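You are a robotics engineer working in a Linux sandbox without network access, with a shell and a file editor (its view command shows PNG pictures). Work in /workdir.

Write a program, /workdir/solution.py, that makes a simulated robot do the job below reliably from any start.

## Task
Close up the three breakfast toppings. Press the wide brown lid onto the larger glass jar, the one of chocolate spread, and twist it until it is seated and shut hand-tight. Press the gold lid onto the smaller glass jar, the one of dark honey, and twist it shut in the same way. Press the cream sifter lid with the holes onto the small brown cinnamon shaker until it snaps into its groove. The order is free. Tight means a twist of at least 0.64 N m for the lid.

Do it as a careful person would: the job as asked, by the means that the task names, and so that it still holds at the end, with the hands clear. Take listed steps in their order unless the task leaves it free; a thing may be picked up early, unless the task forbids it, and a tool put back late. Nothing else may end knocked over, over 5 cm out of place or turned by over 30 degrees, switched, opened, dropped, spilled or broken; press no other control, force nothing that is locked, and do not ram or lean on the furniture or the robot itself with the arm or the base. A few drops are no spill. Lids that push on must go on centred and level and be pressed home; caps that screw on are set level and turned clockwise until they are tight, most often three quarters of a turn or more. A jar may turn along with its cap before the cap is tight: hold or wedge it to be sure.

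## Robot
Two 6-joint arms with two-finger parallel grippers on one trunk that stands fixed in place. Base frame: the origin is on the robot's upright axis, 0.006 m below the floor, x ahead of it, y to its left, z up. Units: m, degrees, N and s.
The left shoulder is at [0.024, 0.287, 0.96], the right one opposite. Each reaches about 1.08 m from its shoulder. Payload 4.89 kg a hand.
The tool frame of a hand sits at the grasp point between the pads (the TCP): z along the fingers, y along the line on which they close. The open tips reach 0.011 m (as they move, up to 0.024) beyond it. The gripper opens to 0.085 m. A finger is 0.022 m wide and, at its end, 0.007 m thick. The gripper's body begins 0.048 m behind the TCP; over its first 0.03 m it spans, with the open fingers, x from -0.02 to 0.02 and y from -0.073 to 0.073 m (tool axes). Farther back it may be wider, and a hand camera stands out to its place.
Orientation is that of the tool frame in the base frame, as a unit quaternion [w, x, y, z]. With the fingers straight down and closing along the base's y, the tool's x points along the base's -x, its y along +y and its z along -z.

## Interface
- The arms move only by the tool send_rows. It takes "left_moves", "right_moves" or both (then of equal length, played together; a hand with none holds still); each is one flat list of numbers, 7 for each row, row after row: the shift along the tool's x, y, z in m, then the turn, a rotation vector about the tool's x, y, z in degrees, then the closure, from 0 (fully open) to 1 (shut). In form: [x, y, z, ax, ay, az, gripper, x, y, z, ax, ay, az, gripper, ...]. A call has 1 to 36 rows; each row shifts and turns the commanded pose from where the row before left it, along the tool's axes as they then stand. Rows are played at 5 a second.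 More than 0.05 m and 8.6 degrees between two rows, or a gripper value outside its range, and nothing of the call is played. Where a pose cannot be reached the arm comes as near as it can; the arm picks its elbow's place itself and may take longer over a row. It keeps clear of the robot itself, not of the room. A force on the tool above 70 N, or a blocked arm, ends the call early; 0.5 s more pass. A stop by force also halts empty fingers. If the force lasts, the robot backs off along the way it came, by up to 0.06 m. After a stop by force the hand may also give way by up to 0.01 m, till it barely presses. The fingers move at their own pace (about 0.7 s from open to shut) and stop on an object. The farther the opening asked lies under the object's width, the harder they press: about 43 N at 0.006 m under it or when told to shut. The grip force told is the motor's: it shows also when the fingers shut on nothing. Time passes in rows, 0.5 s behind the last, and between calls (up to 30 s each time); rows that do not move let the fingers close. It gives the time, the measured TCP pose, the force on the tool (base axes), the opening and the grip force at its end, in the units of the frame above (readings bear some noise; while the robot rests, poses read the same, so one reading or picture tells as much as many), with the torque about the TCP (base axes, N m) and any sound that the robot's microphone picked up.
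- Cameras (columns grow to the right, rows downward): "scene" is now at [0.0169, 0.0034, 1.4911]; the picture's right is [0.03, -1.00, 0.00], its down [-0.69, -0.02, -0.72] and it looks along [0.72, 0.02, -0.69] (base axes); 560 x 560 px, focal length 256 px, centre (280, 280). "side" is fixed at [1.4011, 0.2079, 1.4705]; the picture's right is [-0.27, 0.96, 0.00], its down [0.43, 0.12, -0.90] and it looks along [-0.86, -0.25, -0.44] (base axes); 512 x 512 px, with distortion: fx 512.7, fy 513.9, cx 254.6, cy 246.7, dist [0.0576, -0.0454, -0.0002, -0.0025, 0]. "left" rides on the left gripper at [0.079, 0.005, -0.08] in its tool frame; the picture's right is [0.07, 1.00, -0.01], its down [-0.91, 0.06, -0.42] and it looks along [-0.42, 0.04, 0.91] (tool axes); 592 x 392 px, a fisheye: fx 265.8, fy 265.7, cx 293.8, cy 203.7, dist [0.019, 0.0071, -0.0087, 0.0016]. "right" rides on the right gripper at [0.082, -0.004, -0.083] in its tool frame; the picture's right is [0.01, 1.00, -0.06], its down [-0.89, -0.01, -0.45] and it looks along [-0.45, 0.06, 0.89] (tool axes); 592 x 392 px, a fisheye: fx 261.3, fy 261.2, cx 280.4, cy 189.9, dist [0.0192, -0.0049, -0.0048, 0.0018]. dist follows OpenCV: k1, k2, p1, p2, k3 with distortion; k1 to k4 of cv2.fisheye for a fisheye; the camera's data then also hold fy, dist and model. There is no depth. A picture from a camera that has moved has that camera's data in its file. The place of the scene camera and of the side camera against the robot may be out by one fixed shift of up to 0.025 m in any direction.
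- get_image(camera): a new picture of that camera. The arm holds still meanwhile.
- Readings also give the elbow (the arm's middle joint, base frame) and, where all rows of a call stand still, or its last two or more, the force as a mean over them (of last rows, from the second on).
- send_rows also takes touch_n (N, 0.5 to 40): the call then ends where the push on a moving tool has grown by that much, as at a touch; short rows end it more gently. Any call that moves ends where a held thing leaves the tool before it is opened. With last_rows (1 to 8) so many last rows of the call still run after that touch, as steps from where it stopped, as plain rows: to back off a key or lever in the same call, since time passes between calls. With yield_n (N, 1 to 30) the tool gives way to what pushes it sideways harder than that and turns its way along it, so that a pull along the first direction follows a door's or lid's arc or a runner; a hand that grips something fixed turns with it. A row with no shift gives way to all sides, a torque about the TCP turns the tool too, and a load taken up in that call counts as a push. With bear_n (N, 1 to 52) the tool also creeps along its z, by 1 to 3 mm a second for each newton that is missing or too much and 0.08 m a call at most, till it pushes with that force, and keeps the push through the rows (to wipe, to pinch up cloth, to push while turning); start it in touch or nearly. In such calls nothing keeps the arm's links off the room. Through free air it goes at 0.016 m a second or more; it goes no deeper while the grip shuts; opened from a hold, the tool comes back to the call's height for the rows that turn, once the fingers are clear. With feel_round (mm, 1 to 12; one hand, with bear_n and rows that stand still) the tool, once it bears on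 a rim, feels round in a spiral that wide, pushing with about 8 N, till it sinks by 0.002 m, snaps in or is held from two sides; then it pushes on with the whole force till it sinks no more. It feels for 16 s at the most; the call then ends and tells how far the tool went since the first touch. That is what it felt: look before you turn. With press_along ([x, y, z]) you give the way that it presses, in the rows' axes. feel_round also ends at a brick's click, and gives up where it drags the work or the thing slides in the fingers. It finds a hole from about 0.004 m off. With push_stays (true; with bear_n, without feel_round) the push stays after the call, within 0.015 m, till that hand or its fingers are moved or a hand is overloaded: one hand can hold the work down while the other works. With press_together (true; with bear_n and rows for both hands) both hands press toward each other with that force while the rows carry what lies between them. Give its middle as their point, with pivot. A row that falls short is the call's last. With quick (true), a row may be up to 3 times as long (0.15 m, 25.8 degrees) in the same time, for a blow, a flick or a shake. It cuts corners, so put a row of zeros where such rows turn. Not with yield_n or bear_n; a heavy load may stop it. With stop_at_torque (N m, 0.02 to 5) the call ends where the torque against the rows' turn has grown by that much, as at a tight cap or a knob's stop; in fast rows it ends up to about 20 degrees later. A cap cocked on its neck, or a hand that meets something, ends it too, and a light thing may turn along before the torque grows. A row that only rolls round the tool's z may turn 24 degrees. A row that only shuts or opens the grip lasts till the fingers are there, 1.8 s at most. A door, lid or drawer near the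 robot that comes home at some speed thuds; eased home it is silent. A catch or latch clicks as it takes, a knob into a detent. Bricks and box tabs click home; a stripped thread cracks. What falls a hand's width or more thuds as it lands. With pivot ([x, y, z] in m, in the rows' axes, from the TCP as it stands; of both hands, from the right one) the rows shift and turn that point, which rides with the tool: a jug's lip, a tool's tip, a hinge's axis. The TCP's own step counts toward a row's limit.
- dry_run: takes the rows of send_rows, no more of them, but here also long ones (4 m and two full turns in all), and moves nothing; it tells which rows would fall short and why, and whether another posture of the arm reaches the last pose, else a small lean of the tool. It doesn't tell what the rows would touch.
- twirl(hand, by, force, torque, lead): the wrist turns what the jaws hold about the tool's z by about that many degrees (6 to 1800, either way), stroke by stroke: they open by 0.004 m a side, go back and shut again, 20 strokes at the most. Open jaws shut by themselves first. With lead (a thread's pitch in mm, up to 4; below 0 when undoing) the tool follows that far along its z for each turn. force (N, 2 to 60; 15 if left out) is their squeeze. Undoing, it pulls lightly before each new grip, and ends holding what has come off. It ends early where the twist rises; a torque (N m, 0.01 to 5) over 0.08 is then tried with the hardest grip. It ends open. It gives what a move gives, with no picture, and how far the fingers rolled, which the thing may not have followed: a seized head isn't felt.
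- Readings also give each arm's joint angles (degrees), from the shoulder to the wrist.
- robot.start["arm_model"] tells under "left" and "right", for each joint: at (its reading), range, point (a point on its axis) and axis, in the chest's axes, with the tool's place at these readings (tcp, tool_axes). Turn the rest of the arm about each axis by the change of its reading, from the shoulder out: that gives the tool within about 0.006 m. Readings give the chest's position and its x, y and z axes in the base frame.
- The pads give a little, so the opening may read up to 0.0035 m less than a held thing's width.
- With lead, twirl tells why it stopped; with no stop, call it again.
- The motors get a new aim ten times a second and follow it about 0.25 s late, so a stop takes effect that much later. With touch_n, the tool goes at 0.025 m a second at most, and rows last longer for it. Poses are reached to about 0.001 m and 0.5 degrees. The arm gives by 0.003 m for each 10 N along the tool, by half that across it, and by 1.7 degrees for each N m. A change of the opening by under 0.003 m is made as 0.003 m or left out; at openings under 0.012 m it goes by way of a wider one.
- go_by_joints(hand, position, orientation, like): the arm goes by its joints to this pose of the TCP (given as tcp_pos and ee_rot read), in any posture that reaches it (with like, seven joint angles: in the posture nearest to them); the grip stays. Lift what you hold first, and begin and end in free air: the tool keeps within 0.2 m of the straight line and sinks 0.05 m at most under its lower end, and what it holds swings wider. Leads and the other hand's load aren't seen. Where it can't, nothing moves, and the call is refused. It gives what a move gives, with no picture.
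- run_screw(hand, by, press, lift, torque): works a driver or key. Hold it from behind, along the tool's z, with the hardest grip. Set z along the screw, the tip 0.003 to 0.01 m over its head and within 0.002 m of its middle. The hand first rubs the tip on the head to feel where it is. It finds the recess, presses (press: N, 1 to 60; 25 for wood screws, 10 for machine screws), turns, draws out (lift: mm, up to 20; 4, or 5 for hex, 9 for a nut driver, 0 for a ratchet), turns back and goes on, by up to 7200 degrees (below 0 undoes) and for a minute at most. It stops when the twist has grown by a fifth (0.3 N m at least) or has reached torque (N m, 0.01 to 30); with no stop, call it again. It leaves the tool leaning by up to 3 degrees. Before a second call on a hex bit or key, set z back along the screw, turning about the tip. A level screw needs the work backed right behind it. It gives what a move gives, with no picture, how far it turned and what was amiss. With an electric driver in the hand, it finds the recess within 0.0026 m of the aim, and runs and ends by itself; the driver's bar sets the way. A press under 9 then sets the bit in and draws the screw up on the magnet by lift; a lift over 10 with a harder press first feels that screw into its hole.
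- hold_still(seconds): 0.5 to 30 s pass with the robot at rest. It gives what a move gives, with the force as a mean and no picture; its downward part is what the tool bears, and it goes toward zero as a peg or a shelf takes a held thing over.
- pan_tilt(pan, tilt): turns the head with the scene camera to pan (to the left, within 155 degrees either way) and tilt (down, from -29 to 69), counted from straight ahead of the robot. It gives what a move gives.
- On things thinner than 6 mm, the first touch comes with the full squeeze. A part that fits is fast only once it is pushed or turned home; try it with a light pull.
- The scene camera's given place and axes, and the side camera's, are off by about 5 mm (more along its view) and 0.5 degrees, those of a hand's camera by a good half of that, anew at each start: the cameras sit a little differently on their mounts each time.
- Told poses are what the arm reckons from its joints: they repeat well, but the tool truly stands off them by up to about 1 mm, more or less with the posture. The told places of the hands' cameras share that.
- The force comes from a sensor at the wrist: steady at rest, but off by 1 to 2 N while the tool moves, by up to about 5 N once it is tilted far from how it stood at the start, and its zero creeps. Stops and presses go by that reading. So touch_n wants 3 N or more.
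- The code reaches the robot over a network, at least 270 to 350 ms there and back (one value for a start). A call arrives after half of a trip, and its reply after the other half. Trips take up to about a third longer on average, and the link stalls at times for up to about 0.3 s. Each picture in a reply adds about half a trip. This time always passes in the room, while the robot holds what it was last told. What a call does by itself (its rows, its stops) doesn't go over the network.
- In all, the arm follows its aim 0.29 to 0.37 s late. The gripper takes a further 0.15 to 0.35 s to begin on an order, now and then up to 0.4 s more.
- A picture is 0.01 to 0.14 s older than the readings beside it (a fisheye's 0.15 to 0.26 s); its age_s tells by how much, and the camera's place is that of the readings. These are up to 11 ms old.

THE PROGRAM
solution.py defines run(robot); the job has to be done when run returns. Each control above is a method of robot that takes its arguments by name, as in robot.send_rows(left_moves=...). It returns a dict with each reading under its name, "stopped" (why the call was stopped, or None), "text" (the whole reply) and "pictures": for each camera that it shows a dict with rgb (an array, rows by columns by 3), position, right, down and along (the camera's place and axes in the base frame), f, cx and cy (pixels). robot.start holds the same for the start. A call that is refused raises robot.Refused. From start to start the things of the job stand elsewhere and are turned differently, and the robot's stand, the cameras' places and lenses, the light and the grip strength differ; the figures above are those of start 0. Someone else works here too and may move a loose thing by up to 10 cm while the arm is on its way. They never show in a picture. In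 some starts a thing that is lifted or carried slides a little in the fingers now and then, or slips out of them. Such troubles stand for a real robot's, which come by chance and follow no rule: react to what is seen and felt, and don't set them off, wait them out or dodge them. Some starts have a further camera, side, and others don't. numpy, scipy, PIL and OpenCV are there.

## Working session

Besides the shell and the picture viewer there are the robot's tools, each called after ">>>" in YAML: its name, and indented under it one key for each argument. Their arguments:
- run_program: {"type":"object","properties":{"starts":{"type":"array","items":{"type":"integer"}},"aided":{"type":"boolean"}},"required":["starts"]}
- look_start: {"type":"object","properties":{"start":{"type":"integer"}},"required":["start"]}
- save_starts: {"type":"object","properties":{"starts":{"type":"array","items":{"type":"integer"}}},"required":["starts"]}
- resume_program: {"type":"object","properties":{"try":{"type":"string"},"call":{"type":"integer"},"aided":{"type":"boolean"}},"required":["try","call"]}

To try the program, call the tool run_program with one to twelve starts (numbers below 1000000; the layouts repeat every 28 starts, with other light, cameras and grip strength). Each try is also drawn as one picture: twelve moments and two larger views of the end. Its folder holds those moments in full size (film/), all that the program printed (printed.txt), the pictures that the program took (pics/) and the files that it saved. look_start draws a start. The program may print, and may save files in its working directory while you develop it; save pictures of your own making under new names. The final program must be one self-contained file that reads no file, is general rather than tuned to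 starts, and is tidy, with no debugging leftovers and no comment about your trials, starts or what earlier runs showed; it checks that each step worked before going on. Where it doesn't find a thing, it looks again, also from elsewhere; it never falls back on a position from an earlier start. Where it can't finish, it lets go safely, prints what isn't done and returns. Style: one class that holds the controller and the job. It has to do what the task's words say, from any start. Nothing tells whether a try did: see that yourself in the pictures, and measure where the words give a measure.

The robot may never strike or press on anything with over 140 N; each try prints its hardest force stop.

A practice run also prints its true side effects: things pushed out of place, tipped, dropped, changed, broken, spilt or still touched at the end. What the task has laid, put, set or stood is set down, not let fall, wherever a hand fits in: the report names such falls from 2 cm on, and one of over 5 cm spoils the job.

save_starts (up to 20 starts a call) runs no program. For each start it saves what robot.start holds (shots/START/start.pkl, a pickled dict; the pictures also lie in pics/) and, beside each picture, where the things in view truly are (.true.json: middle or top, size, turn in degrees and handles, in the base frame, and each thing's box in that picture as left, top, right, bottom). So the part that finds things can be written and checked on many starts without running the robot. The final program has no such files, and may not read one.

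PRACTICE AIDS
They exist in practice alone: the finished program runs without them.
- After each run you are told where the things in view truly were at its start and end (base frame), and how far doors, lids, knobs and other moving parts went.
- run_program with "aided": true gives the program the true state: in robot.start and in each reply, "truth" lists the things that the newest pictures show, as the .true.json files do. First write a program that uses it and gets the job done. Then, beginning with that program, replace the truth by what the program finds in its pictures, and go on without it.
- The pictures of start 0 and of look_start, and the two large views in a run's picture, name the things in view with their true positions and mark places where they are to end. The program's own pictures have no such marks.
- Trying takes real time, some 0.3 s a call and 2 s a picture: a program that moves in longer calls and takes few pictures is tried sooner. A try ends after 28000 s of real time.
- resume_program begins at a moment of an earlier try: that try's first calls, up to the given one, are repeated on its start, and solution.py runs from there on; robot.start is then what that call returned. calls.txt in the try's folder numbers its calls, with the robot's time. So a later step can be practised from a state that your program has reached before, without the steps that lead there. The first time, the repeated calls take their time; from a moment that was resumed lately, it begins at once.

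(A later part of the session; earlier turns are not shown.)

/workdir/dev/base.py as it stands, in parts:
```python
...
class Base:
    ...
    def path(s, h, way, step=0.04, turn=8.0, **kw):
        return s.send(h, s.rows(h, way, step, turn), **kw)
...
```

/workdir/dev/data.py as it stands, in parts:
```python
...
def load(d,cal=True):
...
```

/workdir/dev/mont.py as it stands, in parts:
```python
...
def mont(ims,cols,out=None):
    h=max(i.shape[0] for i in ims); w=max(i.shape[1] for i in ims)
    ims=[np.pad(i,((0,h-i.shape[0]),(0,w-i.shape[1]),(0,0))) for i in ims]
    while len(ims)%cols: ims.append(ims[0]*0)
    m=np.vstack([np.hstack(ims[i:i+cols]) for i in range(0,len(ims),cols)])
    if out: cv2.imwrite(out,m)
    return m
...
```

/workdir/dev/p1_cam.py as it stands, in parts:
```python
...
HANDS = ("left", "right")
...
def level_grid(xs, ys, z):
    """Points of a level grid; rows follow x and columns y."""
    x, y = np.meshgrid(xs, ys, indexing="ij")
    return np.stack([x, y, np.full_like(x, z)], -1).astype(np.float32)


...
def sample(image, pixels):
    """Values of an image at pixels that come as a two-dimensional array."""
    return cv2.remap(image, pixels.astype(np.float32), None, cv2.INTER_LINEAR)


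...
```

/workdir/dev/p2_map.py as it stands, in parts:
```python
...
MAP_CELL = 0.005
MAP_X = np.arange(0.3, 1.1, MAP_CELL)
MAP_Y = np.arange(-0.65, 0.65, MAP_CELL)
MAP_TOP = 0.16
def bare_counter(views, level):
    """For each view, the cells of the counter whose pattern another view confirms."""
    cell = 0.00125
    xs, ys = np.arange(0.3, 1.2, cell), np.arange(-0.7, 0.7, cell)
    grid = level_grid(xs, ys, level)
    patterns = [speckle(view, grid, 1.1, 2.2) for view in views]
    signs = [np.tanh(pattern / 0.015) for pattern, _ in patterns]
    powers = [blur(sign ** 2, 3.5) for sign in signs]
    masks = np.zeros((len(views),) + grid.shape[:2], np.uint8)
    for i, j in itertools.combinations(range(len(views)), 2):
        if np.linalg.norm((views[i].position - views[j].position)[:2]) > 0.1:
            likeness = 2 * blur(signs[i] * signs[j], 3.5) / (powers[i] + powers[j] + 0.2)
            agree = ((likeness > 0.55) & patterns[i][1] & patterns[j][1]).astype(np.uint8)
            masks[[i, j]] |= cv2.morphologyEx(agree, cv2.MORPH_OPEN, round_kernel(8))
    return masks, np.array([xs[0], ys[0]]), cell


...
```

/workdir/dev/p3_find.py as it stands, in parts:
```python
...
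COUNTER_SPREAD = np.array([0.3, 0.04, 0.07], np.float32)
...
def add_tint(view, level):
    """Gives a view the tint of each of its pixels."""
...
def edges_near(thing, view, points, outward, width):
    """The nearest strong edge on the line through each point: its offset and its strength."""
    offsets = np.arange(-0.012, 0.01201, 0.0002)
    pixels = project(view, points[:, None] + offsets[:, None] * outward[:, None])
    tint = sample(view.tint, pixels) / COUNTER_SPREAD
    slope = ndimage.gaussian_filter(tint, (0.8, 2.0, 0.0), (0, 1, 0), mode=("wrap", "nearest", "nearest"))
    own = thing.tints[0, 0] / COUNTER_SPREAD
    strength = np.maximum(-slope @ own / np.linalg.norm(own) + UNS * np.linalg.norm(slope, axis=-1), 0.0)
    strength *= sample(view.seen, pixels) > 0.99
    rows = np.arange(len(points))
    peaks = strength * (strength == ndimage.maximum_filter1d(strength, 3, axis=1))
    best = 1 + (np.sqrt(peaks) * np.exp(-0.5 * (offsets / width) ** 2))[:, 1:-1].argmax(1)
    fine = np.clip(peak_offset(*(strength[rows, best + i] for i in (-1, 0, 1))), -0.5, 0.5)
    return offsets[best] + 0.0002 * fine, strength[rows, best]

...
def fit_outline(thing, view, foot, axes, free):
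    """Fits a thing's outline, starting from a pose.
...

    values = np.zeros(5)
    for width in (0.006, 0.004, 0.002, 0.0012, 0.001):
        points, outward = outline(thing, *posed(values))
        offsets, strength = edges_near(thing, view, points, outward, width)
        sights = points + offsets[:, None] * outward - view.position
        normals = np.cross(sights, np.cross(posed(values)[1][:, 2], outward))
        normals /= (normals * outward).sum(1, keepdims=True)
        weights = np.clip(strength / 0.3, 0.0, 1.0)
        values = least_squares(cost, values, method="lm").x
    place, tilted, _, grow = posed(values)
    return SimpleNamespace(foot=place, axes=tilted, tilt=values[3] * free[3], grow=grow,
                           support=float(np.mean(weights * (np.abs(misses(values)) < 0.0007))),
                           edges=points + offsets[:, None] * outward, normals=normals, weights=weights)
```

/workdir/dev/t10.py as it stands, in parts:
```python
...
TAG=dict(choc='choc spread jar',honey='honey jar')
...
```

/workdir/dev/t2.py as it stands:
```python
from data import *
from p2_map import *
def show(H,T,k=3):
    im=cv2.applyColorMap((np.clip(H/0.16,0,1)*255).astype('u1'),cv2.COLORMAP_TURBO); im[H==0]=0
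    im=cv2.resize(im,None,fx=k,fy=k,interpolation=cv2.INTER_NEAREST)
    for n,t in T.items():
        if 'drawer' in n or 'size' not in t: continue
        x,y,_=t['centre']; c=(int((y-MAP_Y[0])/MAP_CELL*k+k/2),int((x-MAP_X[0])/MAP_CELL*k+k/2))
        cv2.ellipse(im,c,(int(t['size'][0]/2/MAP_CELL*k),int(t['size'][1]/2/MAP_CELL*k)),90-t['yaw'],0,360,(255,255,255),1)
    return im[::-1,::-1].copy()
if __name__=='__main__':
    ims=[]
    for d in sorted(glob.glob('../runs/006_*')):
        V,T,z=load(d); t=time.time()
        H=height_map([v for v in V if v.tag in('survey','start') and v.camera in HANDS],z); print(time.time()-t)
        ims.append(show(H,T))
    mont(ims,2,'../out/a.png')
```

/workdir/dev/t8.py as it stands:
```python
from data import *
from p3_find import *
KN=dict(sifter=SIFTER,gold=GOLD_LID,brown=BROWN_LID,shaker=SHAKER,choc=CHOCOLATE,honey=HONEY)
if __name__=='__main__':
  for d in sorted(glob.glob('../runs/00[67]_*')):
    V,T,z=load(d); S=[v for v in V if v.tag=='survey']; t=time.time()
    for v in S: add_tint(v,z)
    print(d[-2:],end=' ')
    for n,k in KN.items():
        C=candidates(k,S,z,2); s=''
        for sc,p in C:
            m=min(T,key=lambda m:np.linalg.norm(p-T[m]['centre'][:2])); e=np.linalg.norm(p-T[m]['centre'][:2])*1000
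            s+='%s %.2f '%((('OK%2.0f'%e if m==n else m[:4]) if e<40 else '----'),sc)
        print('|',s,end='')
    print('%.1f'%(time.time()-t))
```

View /workdir/out/a.png

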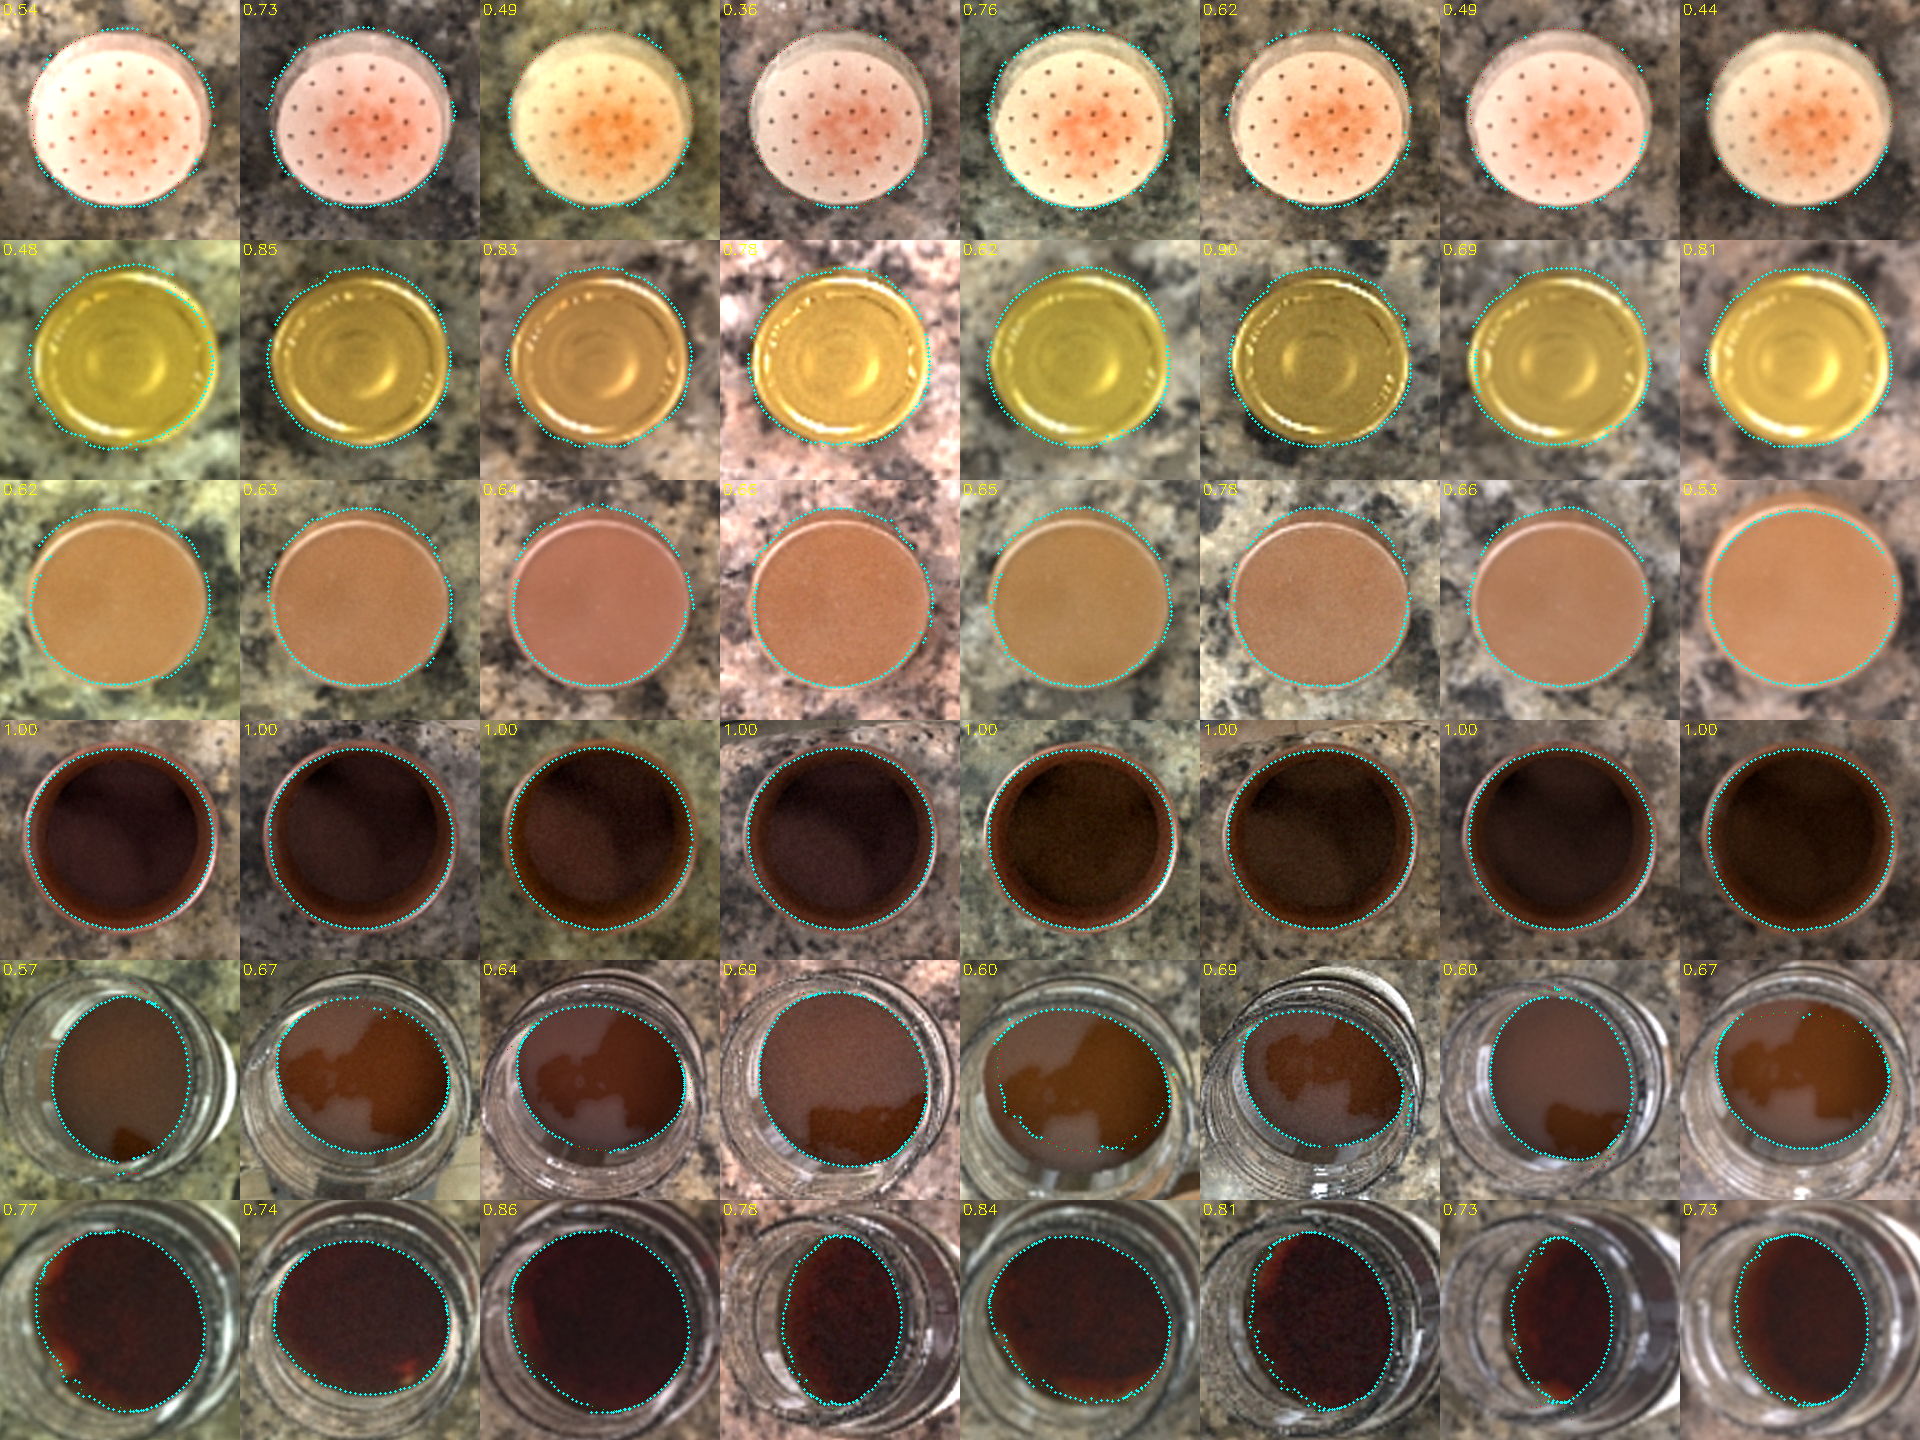

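```bash
cd /workdir/dev && python - <<'E'
s=open('p3_find.py').read()
a=s.index('    tint = sample(view.tint, pixels) / COUNTER_SPREAD'); b=s.index('    strength *= sample(view.seen')
s=s[:a]+'''    tint = sample(view.tint, pixels) / COUNTER_SPREAD
    own = thing.tints[0, 0] / COUNTER_SPREAD
    share = ndimage.gaussian_filter1d(tint @ own / (own @ own), 0.8, 0, mode="wrap")
    strength = np.maximum(-ndimage.gaussian_filter1d(np.tanh((share - MID) / WID), 2.5, 1, order=1), 0.0)
'''+s[b:]
s=s.replace('UNS=0.4','MID=0.35;WID=0.3').replace('strength / 0.3','strength / 0.08')
open('p3_find.py','w').write(s)
E
python t10.py; cat > t11.py <<'E'
from t10 import *
for n in('choc','honey'):
    k=KN[n]; R=[]
    for i,(V,T,z) in enumerate(D):
        v=[v for v in V if v.tag==TAG.get(n,n)][0]; add_tint(v,z); c=np.array(T[n]['centre'][:2]+[z])
        f=fit_outline(k,v,c,np.eye(3),np.array([.001,.001,1e-6,1e-6,.001]))
        R.append((v.position-c,(f.edges-v.position)[f.weights>.9]))
    def res(p):
        o=[]
        for j,(e,d) in enumerate(R):
            e=e-np.r_[p[3+2*j:5+2*j],0]
            o.append(np.max([np.linalg.norm((e+d*(h-e[2])/d[:,2:])[:,:2],axis=1)-r for r,h in((p[0],p[1]),(p[2],k.height),(p[2],k.circles[1][1]))],0))
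        return np.r_[np.concatenate(o),p[3:]*2]
    s=least_squares(res,np.r_[k.circles[0],k.circles[1][0],np.zeros(24)],loss='cauchy',f_scale=.0004); print(n,s.x*1000,np.median(abs(s.fun))*1000)
E
python t11.py
```

```text
sifter
[[-0.2 -0.3 -0.8  1.3 -0.2  0.2 -0.4  2.5 -0.9 -1.   0.5 -0.1]
 [ 1.5  0.6  0.4  0.5  0.2  1.2 -1.   1.2  1.3  1.1  1.4  1.7]
 [ 0.   0.4  0.  -2.4 -0.1 -0.5 -0.9 -2.5  1.1 -0.6 -0.  -0.4]
 [69.5 87.5 56.7 42.  76.5 58.7 64.9 51.3 53.  67.3 50.2 75.2]]
gold
[[ 0.3  0.1 -0.7 -0.2  0.4  0.4 -0.2  0.1 -0.8  0.4  1.5  0.4]
 [-0.7  0.4  0.7 -0.5  0.3  0.3  0.5 -0.8 -0.6  1.  -0.1  0.8]
 [ 0.3  0.3 -0.  -0.  -0.1 -0.  -0.1  0.1  0.3 -0.1  0.   0.1]
 [86.2 96.7 84.2 88.3 84.2 95.8 84.2 89.6 82.5 89.2 84.2 85.7]]
brown
[[-1.3 -0.6  0.6 -1.5 -1.  -0.3 -0.5 -1.4 -2.2 -0.4  1.6  0.5]
 [-1.2 -0.1 -0.6 -0.4  0.3 -0.   0.2 -1.2 -1.5  0.1 -1.5  0.4]
 [ 0.4  0.1  0.3 -1.1 -0.4 -0.4  0.1 -0.5 -1.   0.3  0.3 -0. ]
 [79.9 82.2 88.8 66.1 80.  82.5 66.  74.3 64.  79.  90.4 80.5]]
shaker
[[ 0.6  0.5  0.4  0.1  0.7  1.4  0.9 -1.3 -0.9 -0.3  1.7  0.8]
 [ 1.6 -1.3  0.9  1.6  1.5  0.6  1.1  2.1  0.9  0.   0.4  0.8]
 [ 1.1  0.4  1.   0.8  0.5  0.3 -0.3 -0.3 -0.2 -0.2  1.   0.9]
 [76.4 75.4 74.6 91.3 86.9 91.1 63.9 55.8 68.  64.3 83.3 75.9]]
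choc
[[ 0.4 -1.5 -0.9  0.2 -1.9 -0.5 -0.3 -1.8 -0.2 -2.4  1.2 -1.7]
 [-1.2  1.3  0.   1.   0.9  0.5  1.   1.   1.4  0.9  0.8  1.7]
 [ 2.7  2.   2.7  1.9  2.   2.9  2.4  1.8  2.   1.3  3.2  1.7]
 [55.8 65.  63.  77.5 58.  67.1 58.5 64.4 60.9 63.2 54.  52.2]]
honey
[[ 0.8  0.7 -0.  -0.3 -0.   0.6 -0.4  0.1 -0.1 -0.7  1.1  0.7]
 [-2.  -0.1 -1.1 -2.1 -1.5 -1.6 -0.8 -2.  -2.6 -0.3 -1.2 -0.3]
 [ 0.9  0.9  0.5  0.7  0.7  0.9  1.3  0.7  0.8  0.7  0.7  0.9]
 [82.5 74.2 85.8 83.3 90.8 78.3 68.8 84.2 83.3 80.  89.1 73.3]]
choc [32.919  68.3239 28.1445 -0.7348 -4.8608  2.1165 -1.4317  2.2096 -2.3065  0.6282 -2.3324  1.6268 -2.2977  2.7322 -2.6151 -0.6937 -2.6808  2.5628 -1.8427  0.9297 -3.1304  0.0858 -2.3782  0.0438
 -3.6731  0.7904 -2.0296] 0.1906116749228262
honey [30.0427 51.6544 22.3732  0.9766 -2.4599  0.992  -0.6473  0.0269 -1.3356 -0.5238 -2.7921  0.2081 -1.7534  0.5377 -2.1002 -0.329  -1.8855  0.107  -2.7561  0.0162 -3.1098 -0.8167 -0.9946  1.327
 -1.6327  1.0622 -0.9663] 0.18852162920200527
```

View /workdir/out/a.png

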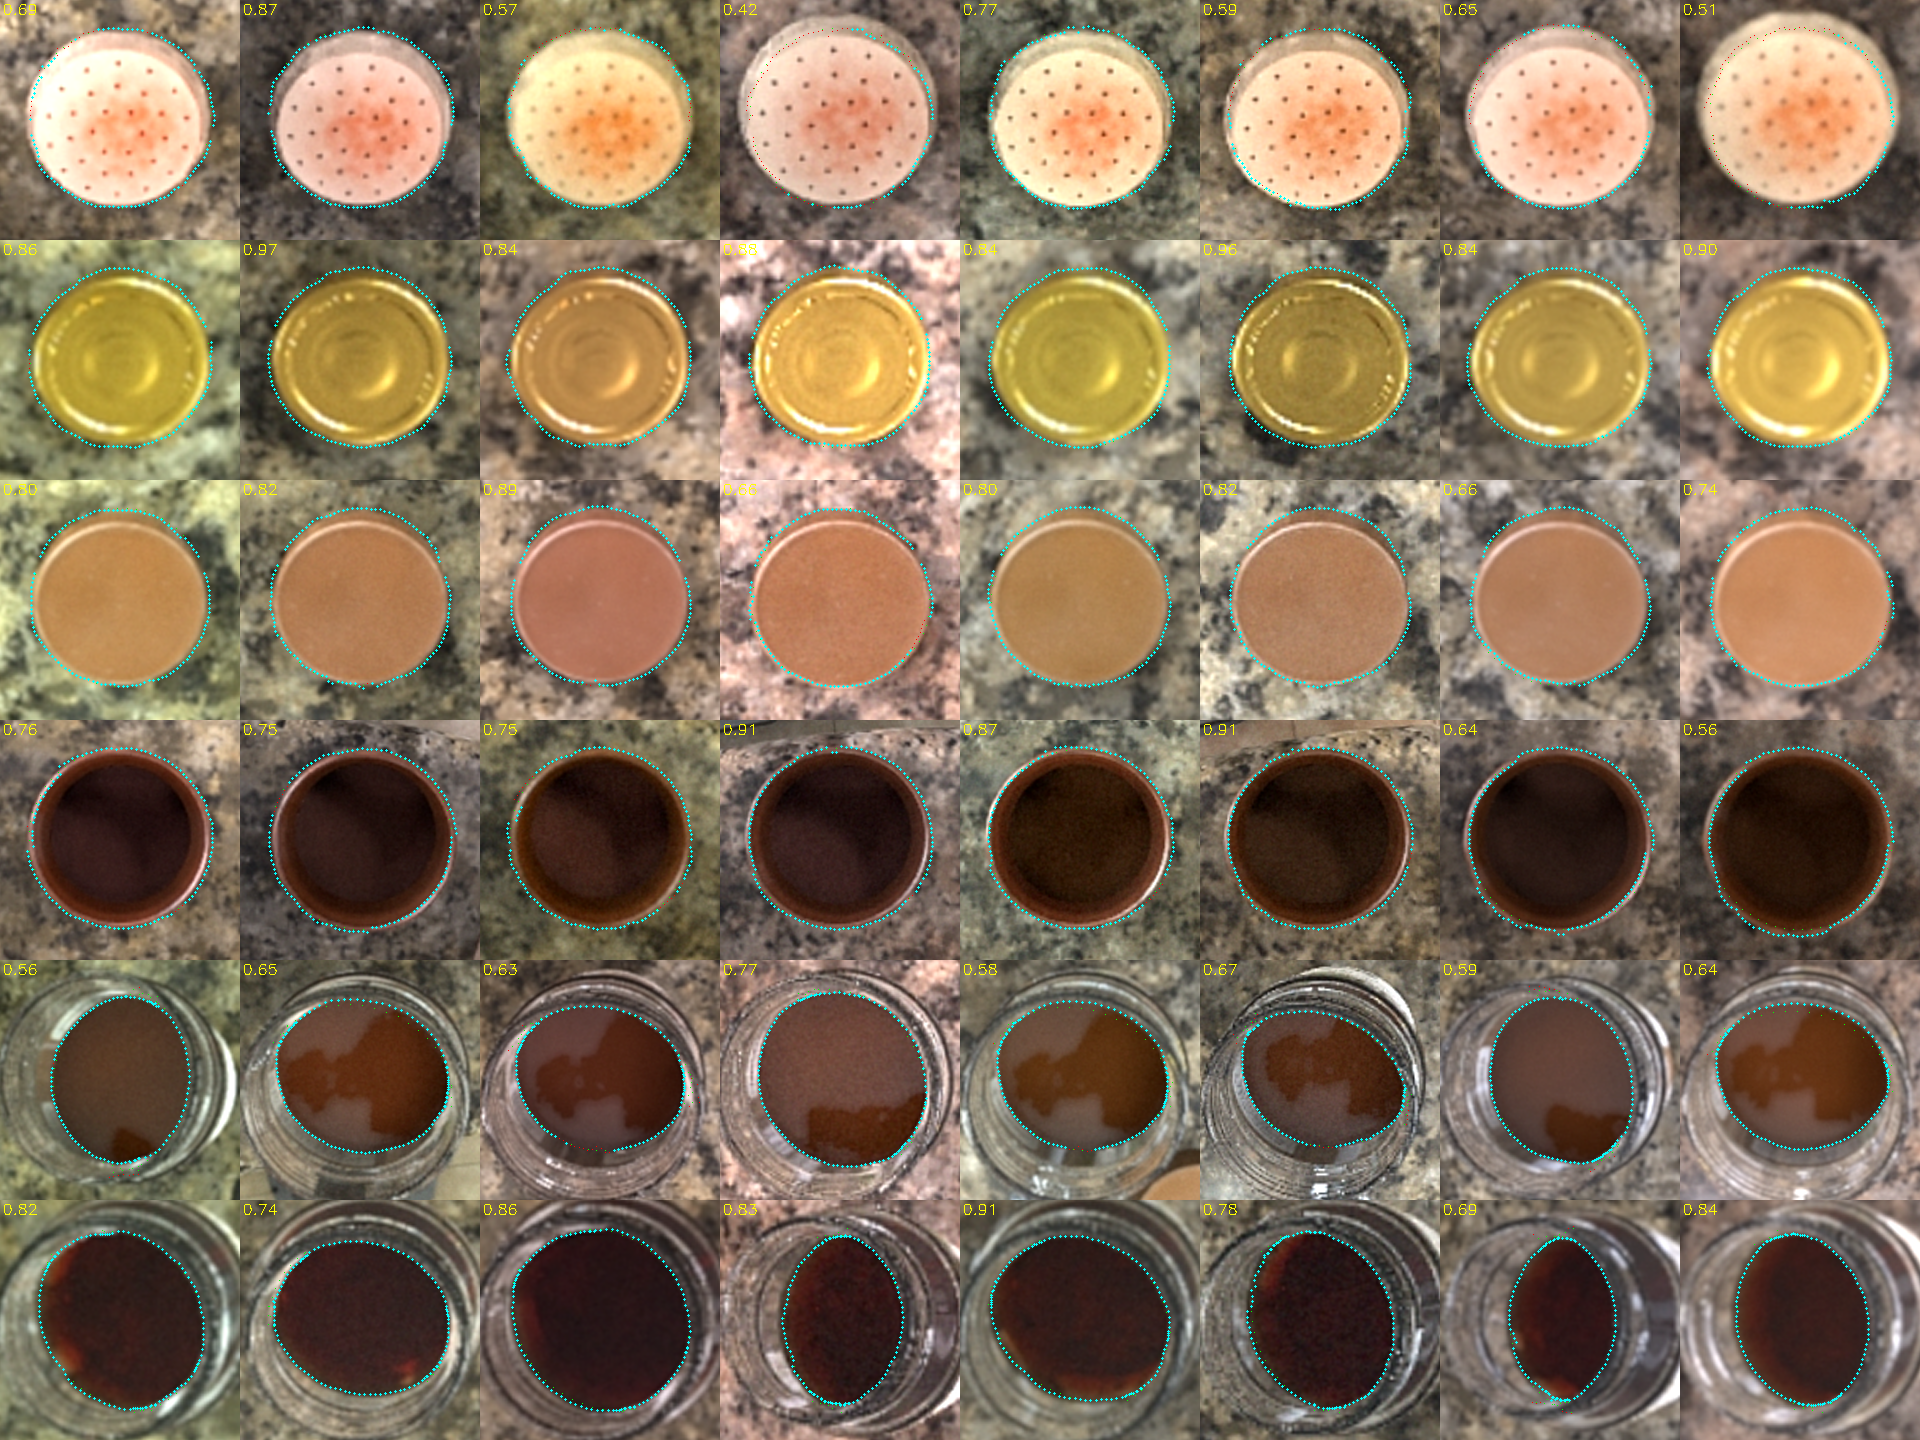

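```bash
cd /workdir/dev && python kin.py; cd ../runs; python - <<'E'
import cv2
a=cv2.imread('005_start0/pics/057_side.png'); b=cv2.imread('005_start0/pics/058_scene.png')
a=cv2.resize(a[60:500,40:500],None,fx=2,fy=2,interpolation=cv2.INTER_CUBIC); b=cv2.resize(b[40:333,100:420],None,fx=3,fy=3,interpolation=cv2.INTER_CUBIC)
import sys; sys.path.insert(0,'../dev'); from mont import mont
mont([a,b],2,'../out/a.png')
E
```

```text
(array([0.16 , 0.044, 1.777]), array([[-1., -0.,  0.],
       [-0.,  0., -1.],
       [ 0., -1., -0.]]), array([[0.06 , 0.42 , 0.96 ],
       [0.06 , 0.282, 0.96 ],
       [0.06 , 0.282, 0.96 ],
       [0.06 , 0.413, 1.385],
       [0.06 , 0.413, 1.777],
       [0.06 , 0.286, 1.777],
       [0.16 , 0.186, 1.777]]), array([[ 0.,  0., -1.],
       [-0.,  1.,  0.],
       [ 0.,  0.,  0.],
       [-0.,  1., -0.],
       [ 0., -1.,  0.],
       [ 1.,  0., -0.],
       [-0.,  1.,  0.]]))
(array([ 0.16 , -0.044,  1.777]), array([[-1., -0., -0.],
       [-0.,  0.,  1.],
       [-0.,  1., -0.]]), array([[ 0.06 , -0.42 ,  0.96 ],
       [ 0.06 , -0.282,  0.96 ],
       [ 0.06 , -0.282,  0.96 ],
       [ 0.06 , -0.413,  1.385],
       [ 0.06 , -0.413,  1.777],
       [ 0.06 , -0.286,  1.777],
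       [ 0.16 , -0.186,  1.777]]), array([[ 0.,  0.,  1.],
       [-0.,  1.,  0.],
       [ 0.,  0.,  0.],
       [-0.,  1., -0.],
       [ 0., -1., -0.],
       [-1., -0., -0.],
       [-0.,  1., -0.]]))
[0.6, 0.1, 1.2] [  6.083   4.112   0.     87.284 -22.277 -58.378 -12.948] 0.0
[0.09  0.41  1.384 0.479 0.368 1.374 0.466 0.242 1.374 0.498 0.186 1.248]
[0.6, 0.1, 1.2] [  6.102   0.177   0.    119.461 185.967  58.387 167.057] 0.0
[0.061 0.413 1.385 0.399 0.377 1.191 0.386 0.25  1.191 0.498 0.186 1.248]
[0.7, -0.1, 0.96] [ 25.776  37.622   0.     76.505   3.556 -76.652  -4.952] 0.0
[ 0.291  0.301  1.297  0.613  0.145  1.136  0.557  0.031  1.136  0.598
 -0.014  1.008]
[0.7, -0.1, 0.96] [ 25.79   45.694   0.     96.042 211.163  76.657 175.051] 0.0
[ 0.331  0.281  1.257  0.549  0.176  0.949  0.494  0.061  0.949  0.598
 -0.014  1.008]
[0.6, -0.25, 0.96] [ 42.959  43.099   0.     66.824  -0.091 -92.782   1.015] 0.0
[ 0.268  0.217  1.27   0.538 -0.034  1.137  0.451 -0.127  1.137  0.498
 -0.164  1.008]
[0.6, -0.25, 0.96] [ 42.973  49.555   0.     87.504 207.041  92.787 181.02 ] 0.0
[ 0.292  0.194  1.236  0.487  0.012  0.949  0.401 -0.081  0.949  0.498
 -0.164  1.008]
[0.908, -0.032, 0.96] [ 13.974  61.681   0.     32.14  -18.22  -65.651  -9.478] 0.0
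[0.421 0.323 1.162 0.801 0.228 1.135 0.77  0.105 1.135 0.806 0.054 1.008]
[0.908, -0.032, 0.96] [ 13.985  59.92    0.     64.747 192.624  65.653 170.524] 0.0
[0.415 0.324 1.173 0.728 0.247 0.95  0.697 0.123 0.95  0.806 0.054 1.008]
```

View /workdir/out/a.png

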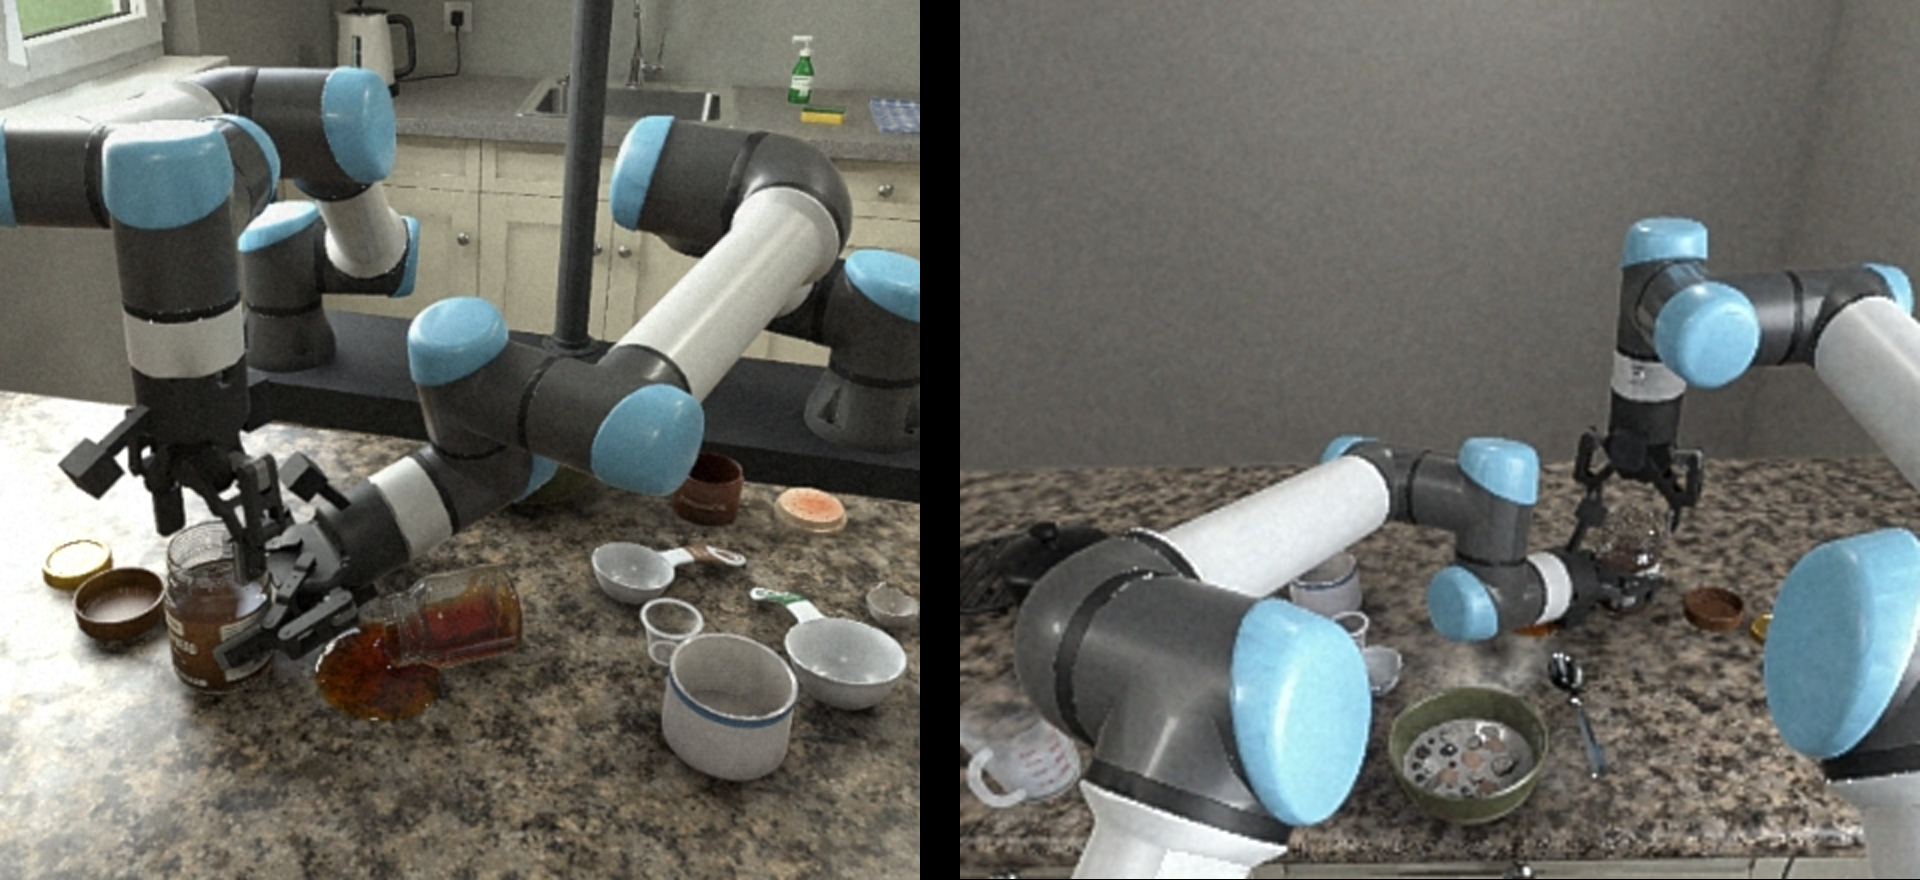

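```bash
cd /workdir/dev && python - <<'E'
s=open('p2_map.py').read()
a=s.index('    return masks, np.array')
s=s[:a]+'''    patches, _ = ndimage.label(masks.any(0))
    counter = (np.bincount(patches.ravel())[patches] * cell ** 2 > 0.004) & (patches > 0)
    return masks * counter, np.array([xs[0], ys[0]]), cell


def round_kernel(radius):
    return cv2.getStructuringElement(cv2.MORPH_ELLIPSE, (2 * radius + 1, 2 * radius + 1))


def clutter_map(views, level, known):
    """Maps where the counter is free, and an upper bound of the heights of what stands on it.

    Space is free where bare counter shows through it. The known things, given as
    (place, radius), are left out, and so is the drop in front of the counter.
    """
    masks, corner, cell = bare_counter(views, level)
    places = level_grid(MAP_X, MAP_Y, 0.0)[..., :2]
    free = sample(masks.max(0), ((places - corner) / cell)[..., ::-1])
    for place, radius in known:
        free[np.linalg.norm(places - place, axis=-1) < radius + 0.015] = 1
    free = cv2.morphologyEx(free, cv2.MORPH_CLOSE, round_kernel(1))
    extent = cv2.fillConvexPoly(np.zeros_like(free), cv2.convexHull(cv2.findNonZero(free)), 1)
    solid = (1 - free) * (np.maximum.accumulate(extent, axis=0) | ~extent.any(0))
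    overhang = cv2.dilate(solid, round_kernel(3))
    heights = np.zeros(free.shape, np.float32)
    for height in np.arange(0.0, MAP_TOP, MAP_CELL):
        solid = cv2.dilate(solid, round_kernel(1)) & overhang
        for view, mask in zip(views, masks):
            above = view.position[2] - level
            if above > height + 0.03:
                ends = view.position[:2] + (places - view.position[:2]) * above / (above - height)
                solid[sample(mask, ((ends - corner) / cell)[..., ::-1]) > 0] = 0
        solid = cv2.morphologyEx(solid, cv2.MORPH_OPEN, round_kernel(1 if height < 0.025 else 3))
        heights[solid > 0] = height + MAP_CELL
    return free, heights
'''
open('p2_map.py','w').write(s)
s=open('t2.py').read()
s=s[:s.index("if __name__")]+'''from t8 import KN
def getmap(V,T,z): return clutter_map([v for v in V if v.tag in('survey','start','choc spread jar','honey jar') and v.camera in HANDS],z,[(np.array(T[n]['centre'][:2]),k.radius) for n,k in KN.items()])
if __name__=='__main__':
    ims=[]
    for d in sorted(glob.glob('../runs/00[67]_*')):
        V,T,z=load(d); t=time.time()
        F,H=getmap(V,T,z); pickle.dump((F,H),open(d+'/map.pkl','wb'))
        ims.append(show(H,T)[40:,40:-40])
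    print(time.time()-t)
    mont(ims,3,'../out/a.png')
'''
open('t2.py','w').write(s)
E
python t2.py
```

```text
2.2053654193878174
```

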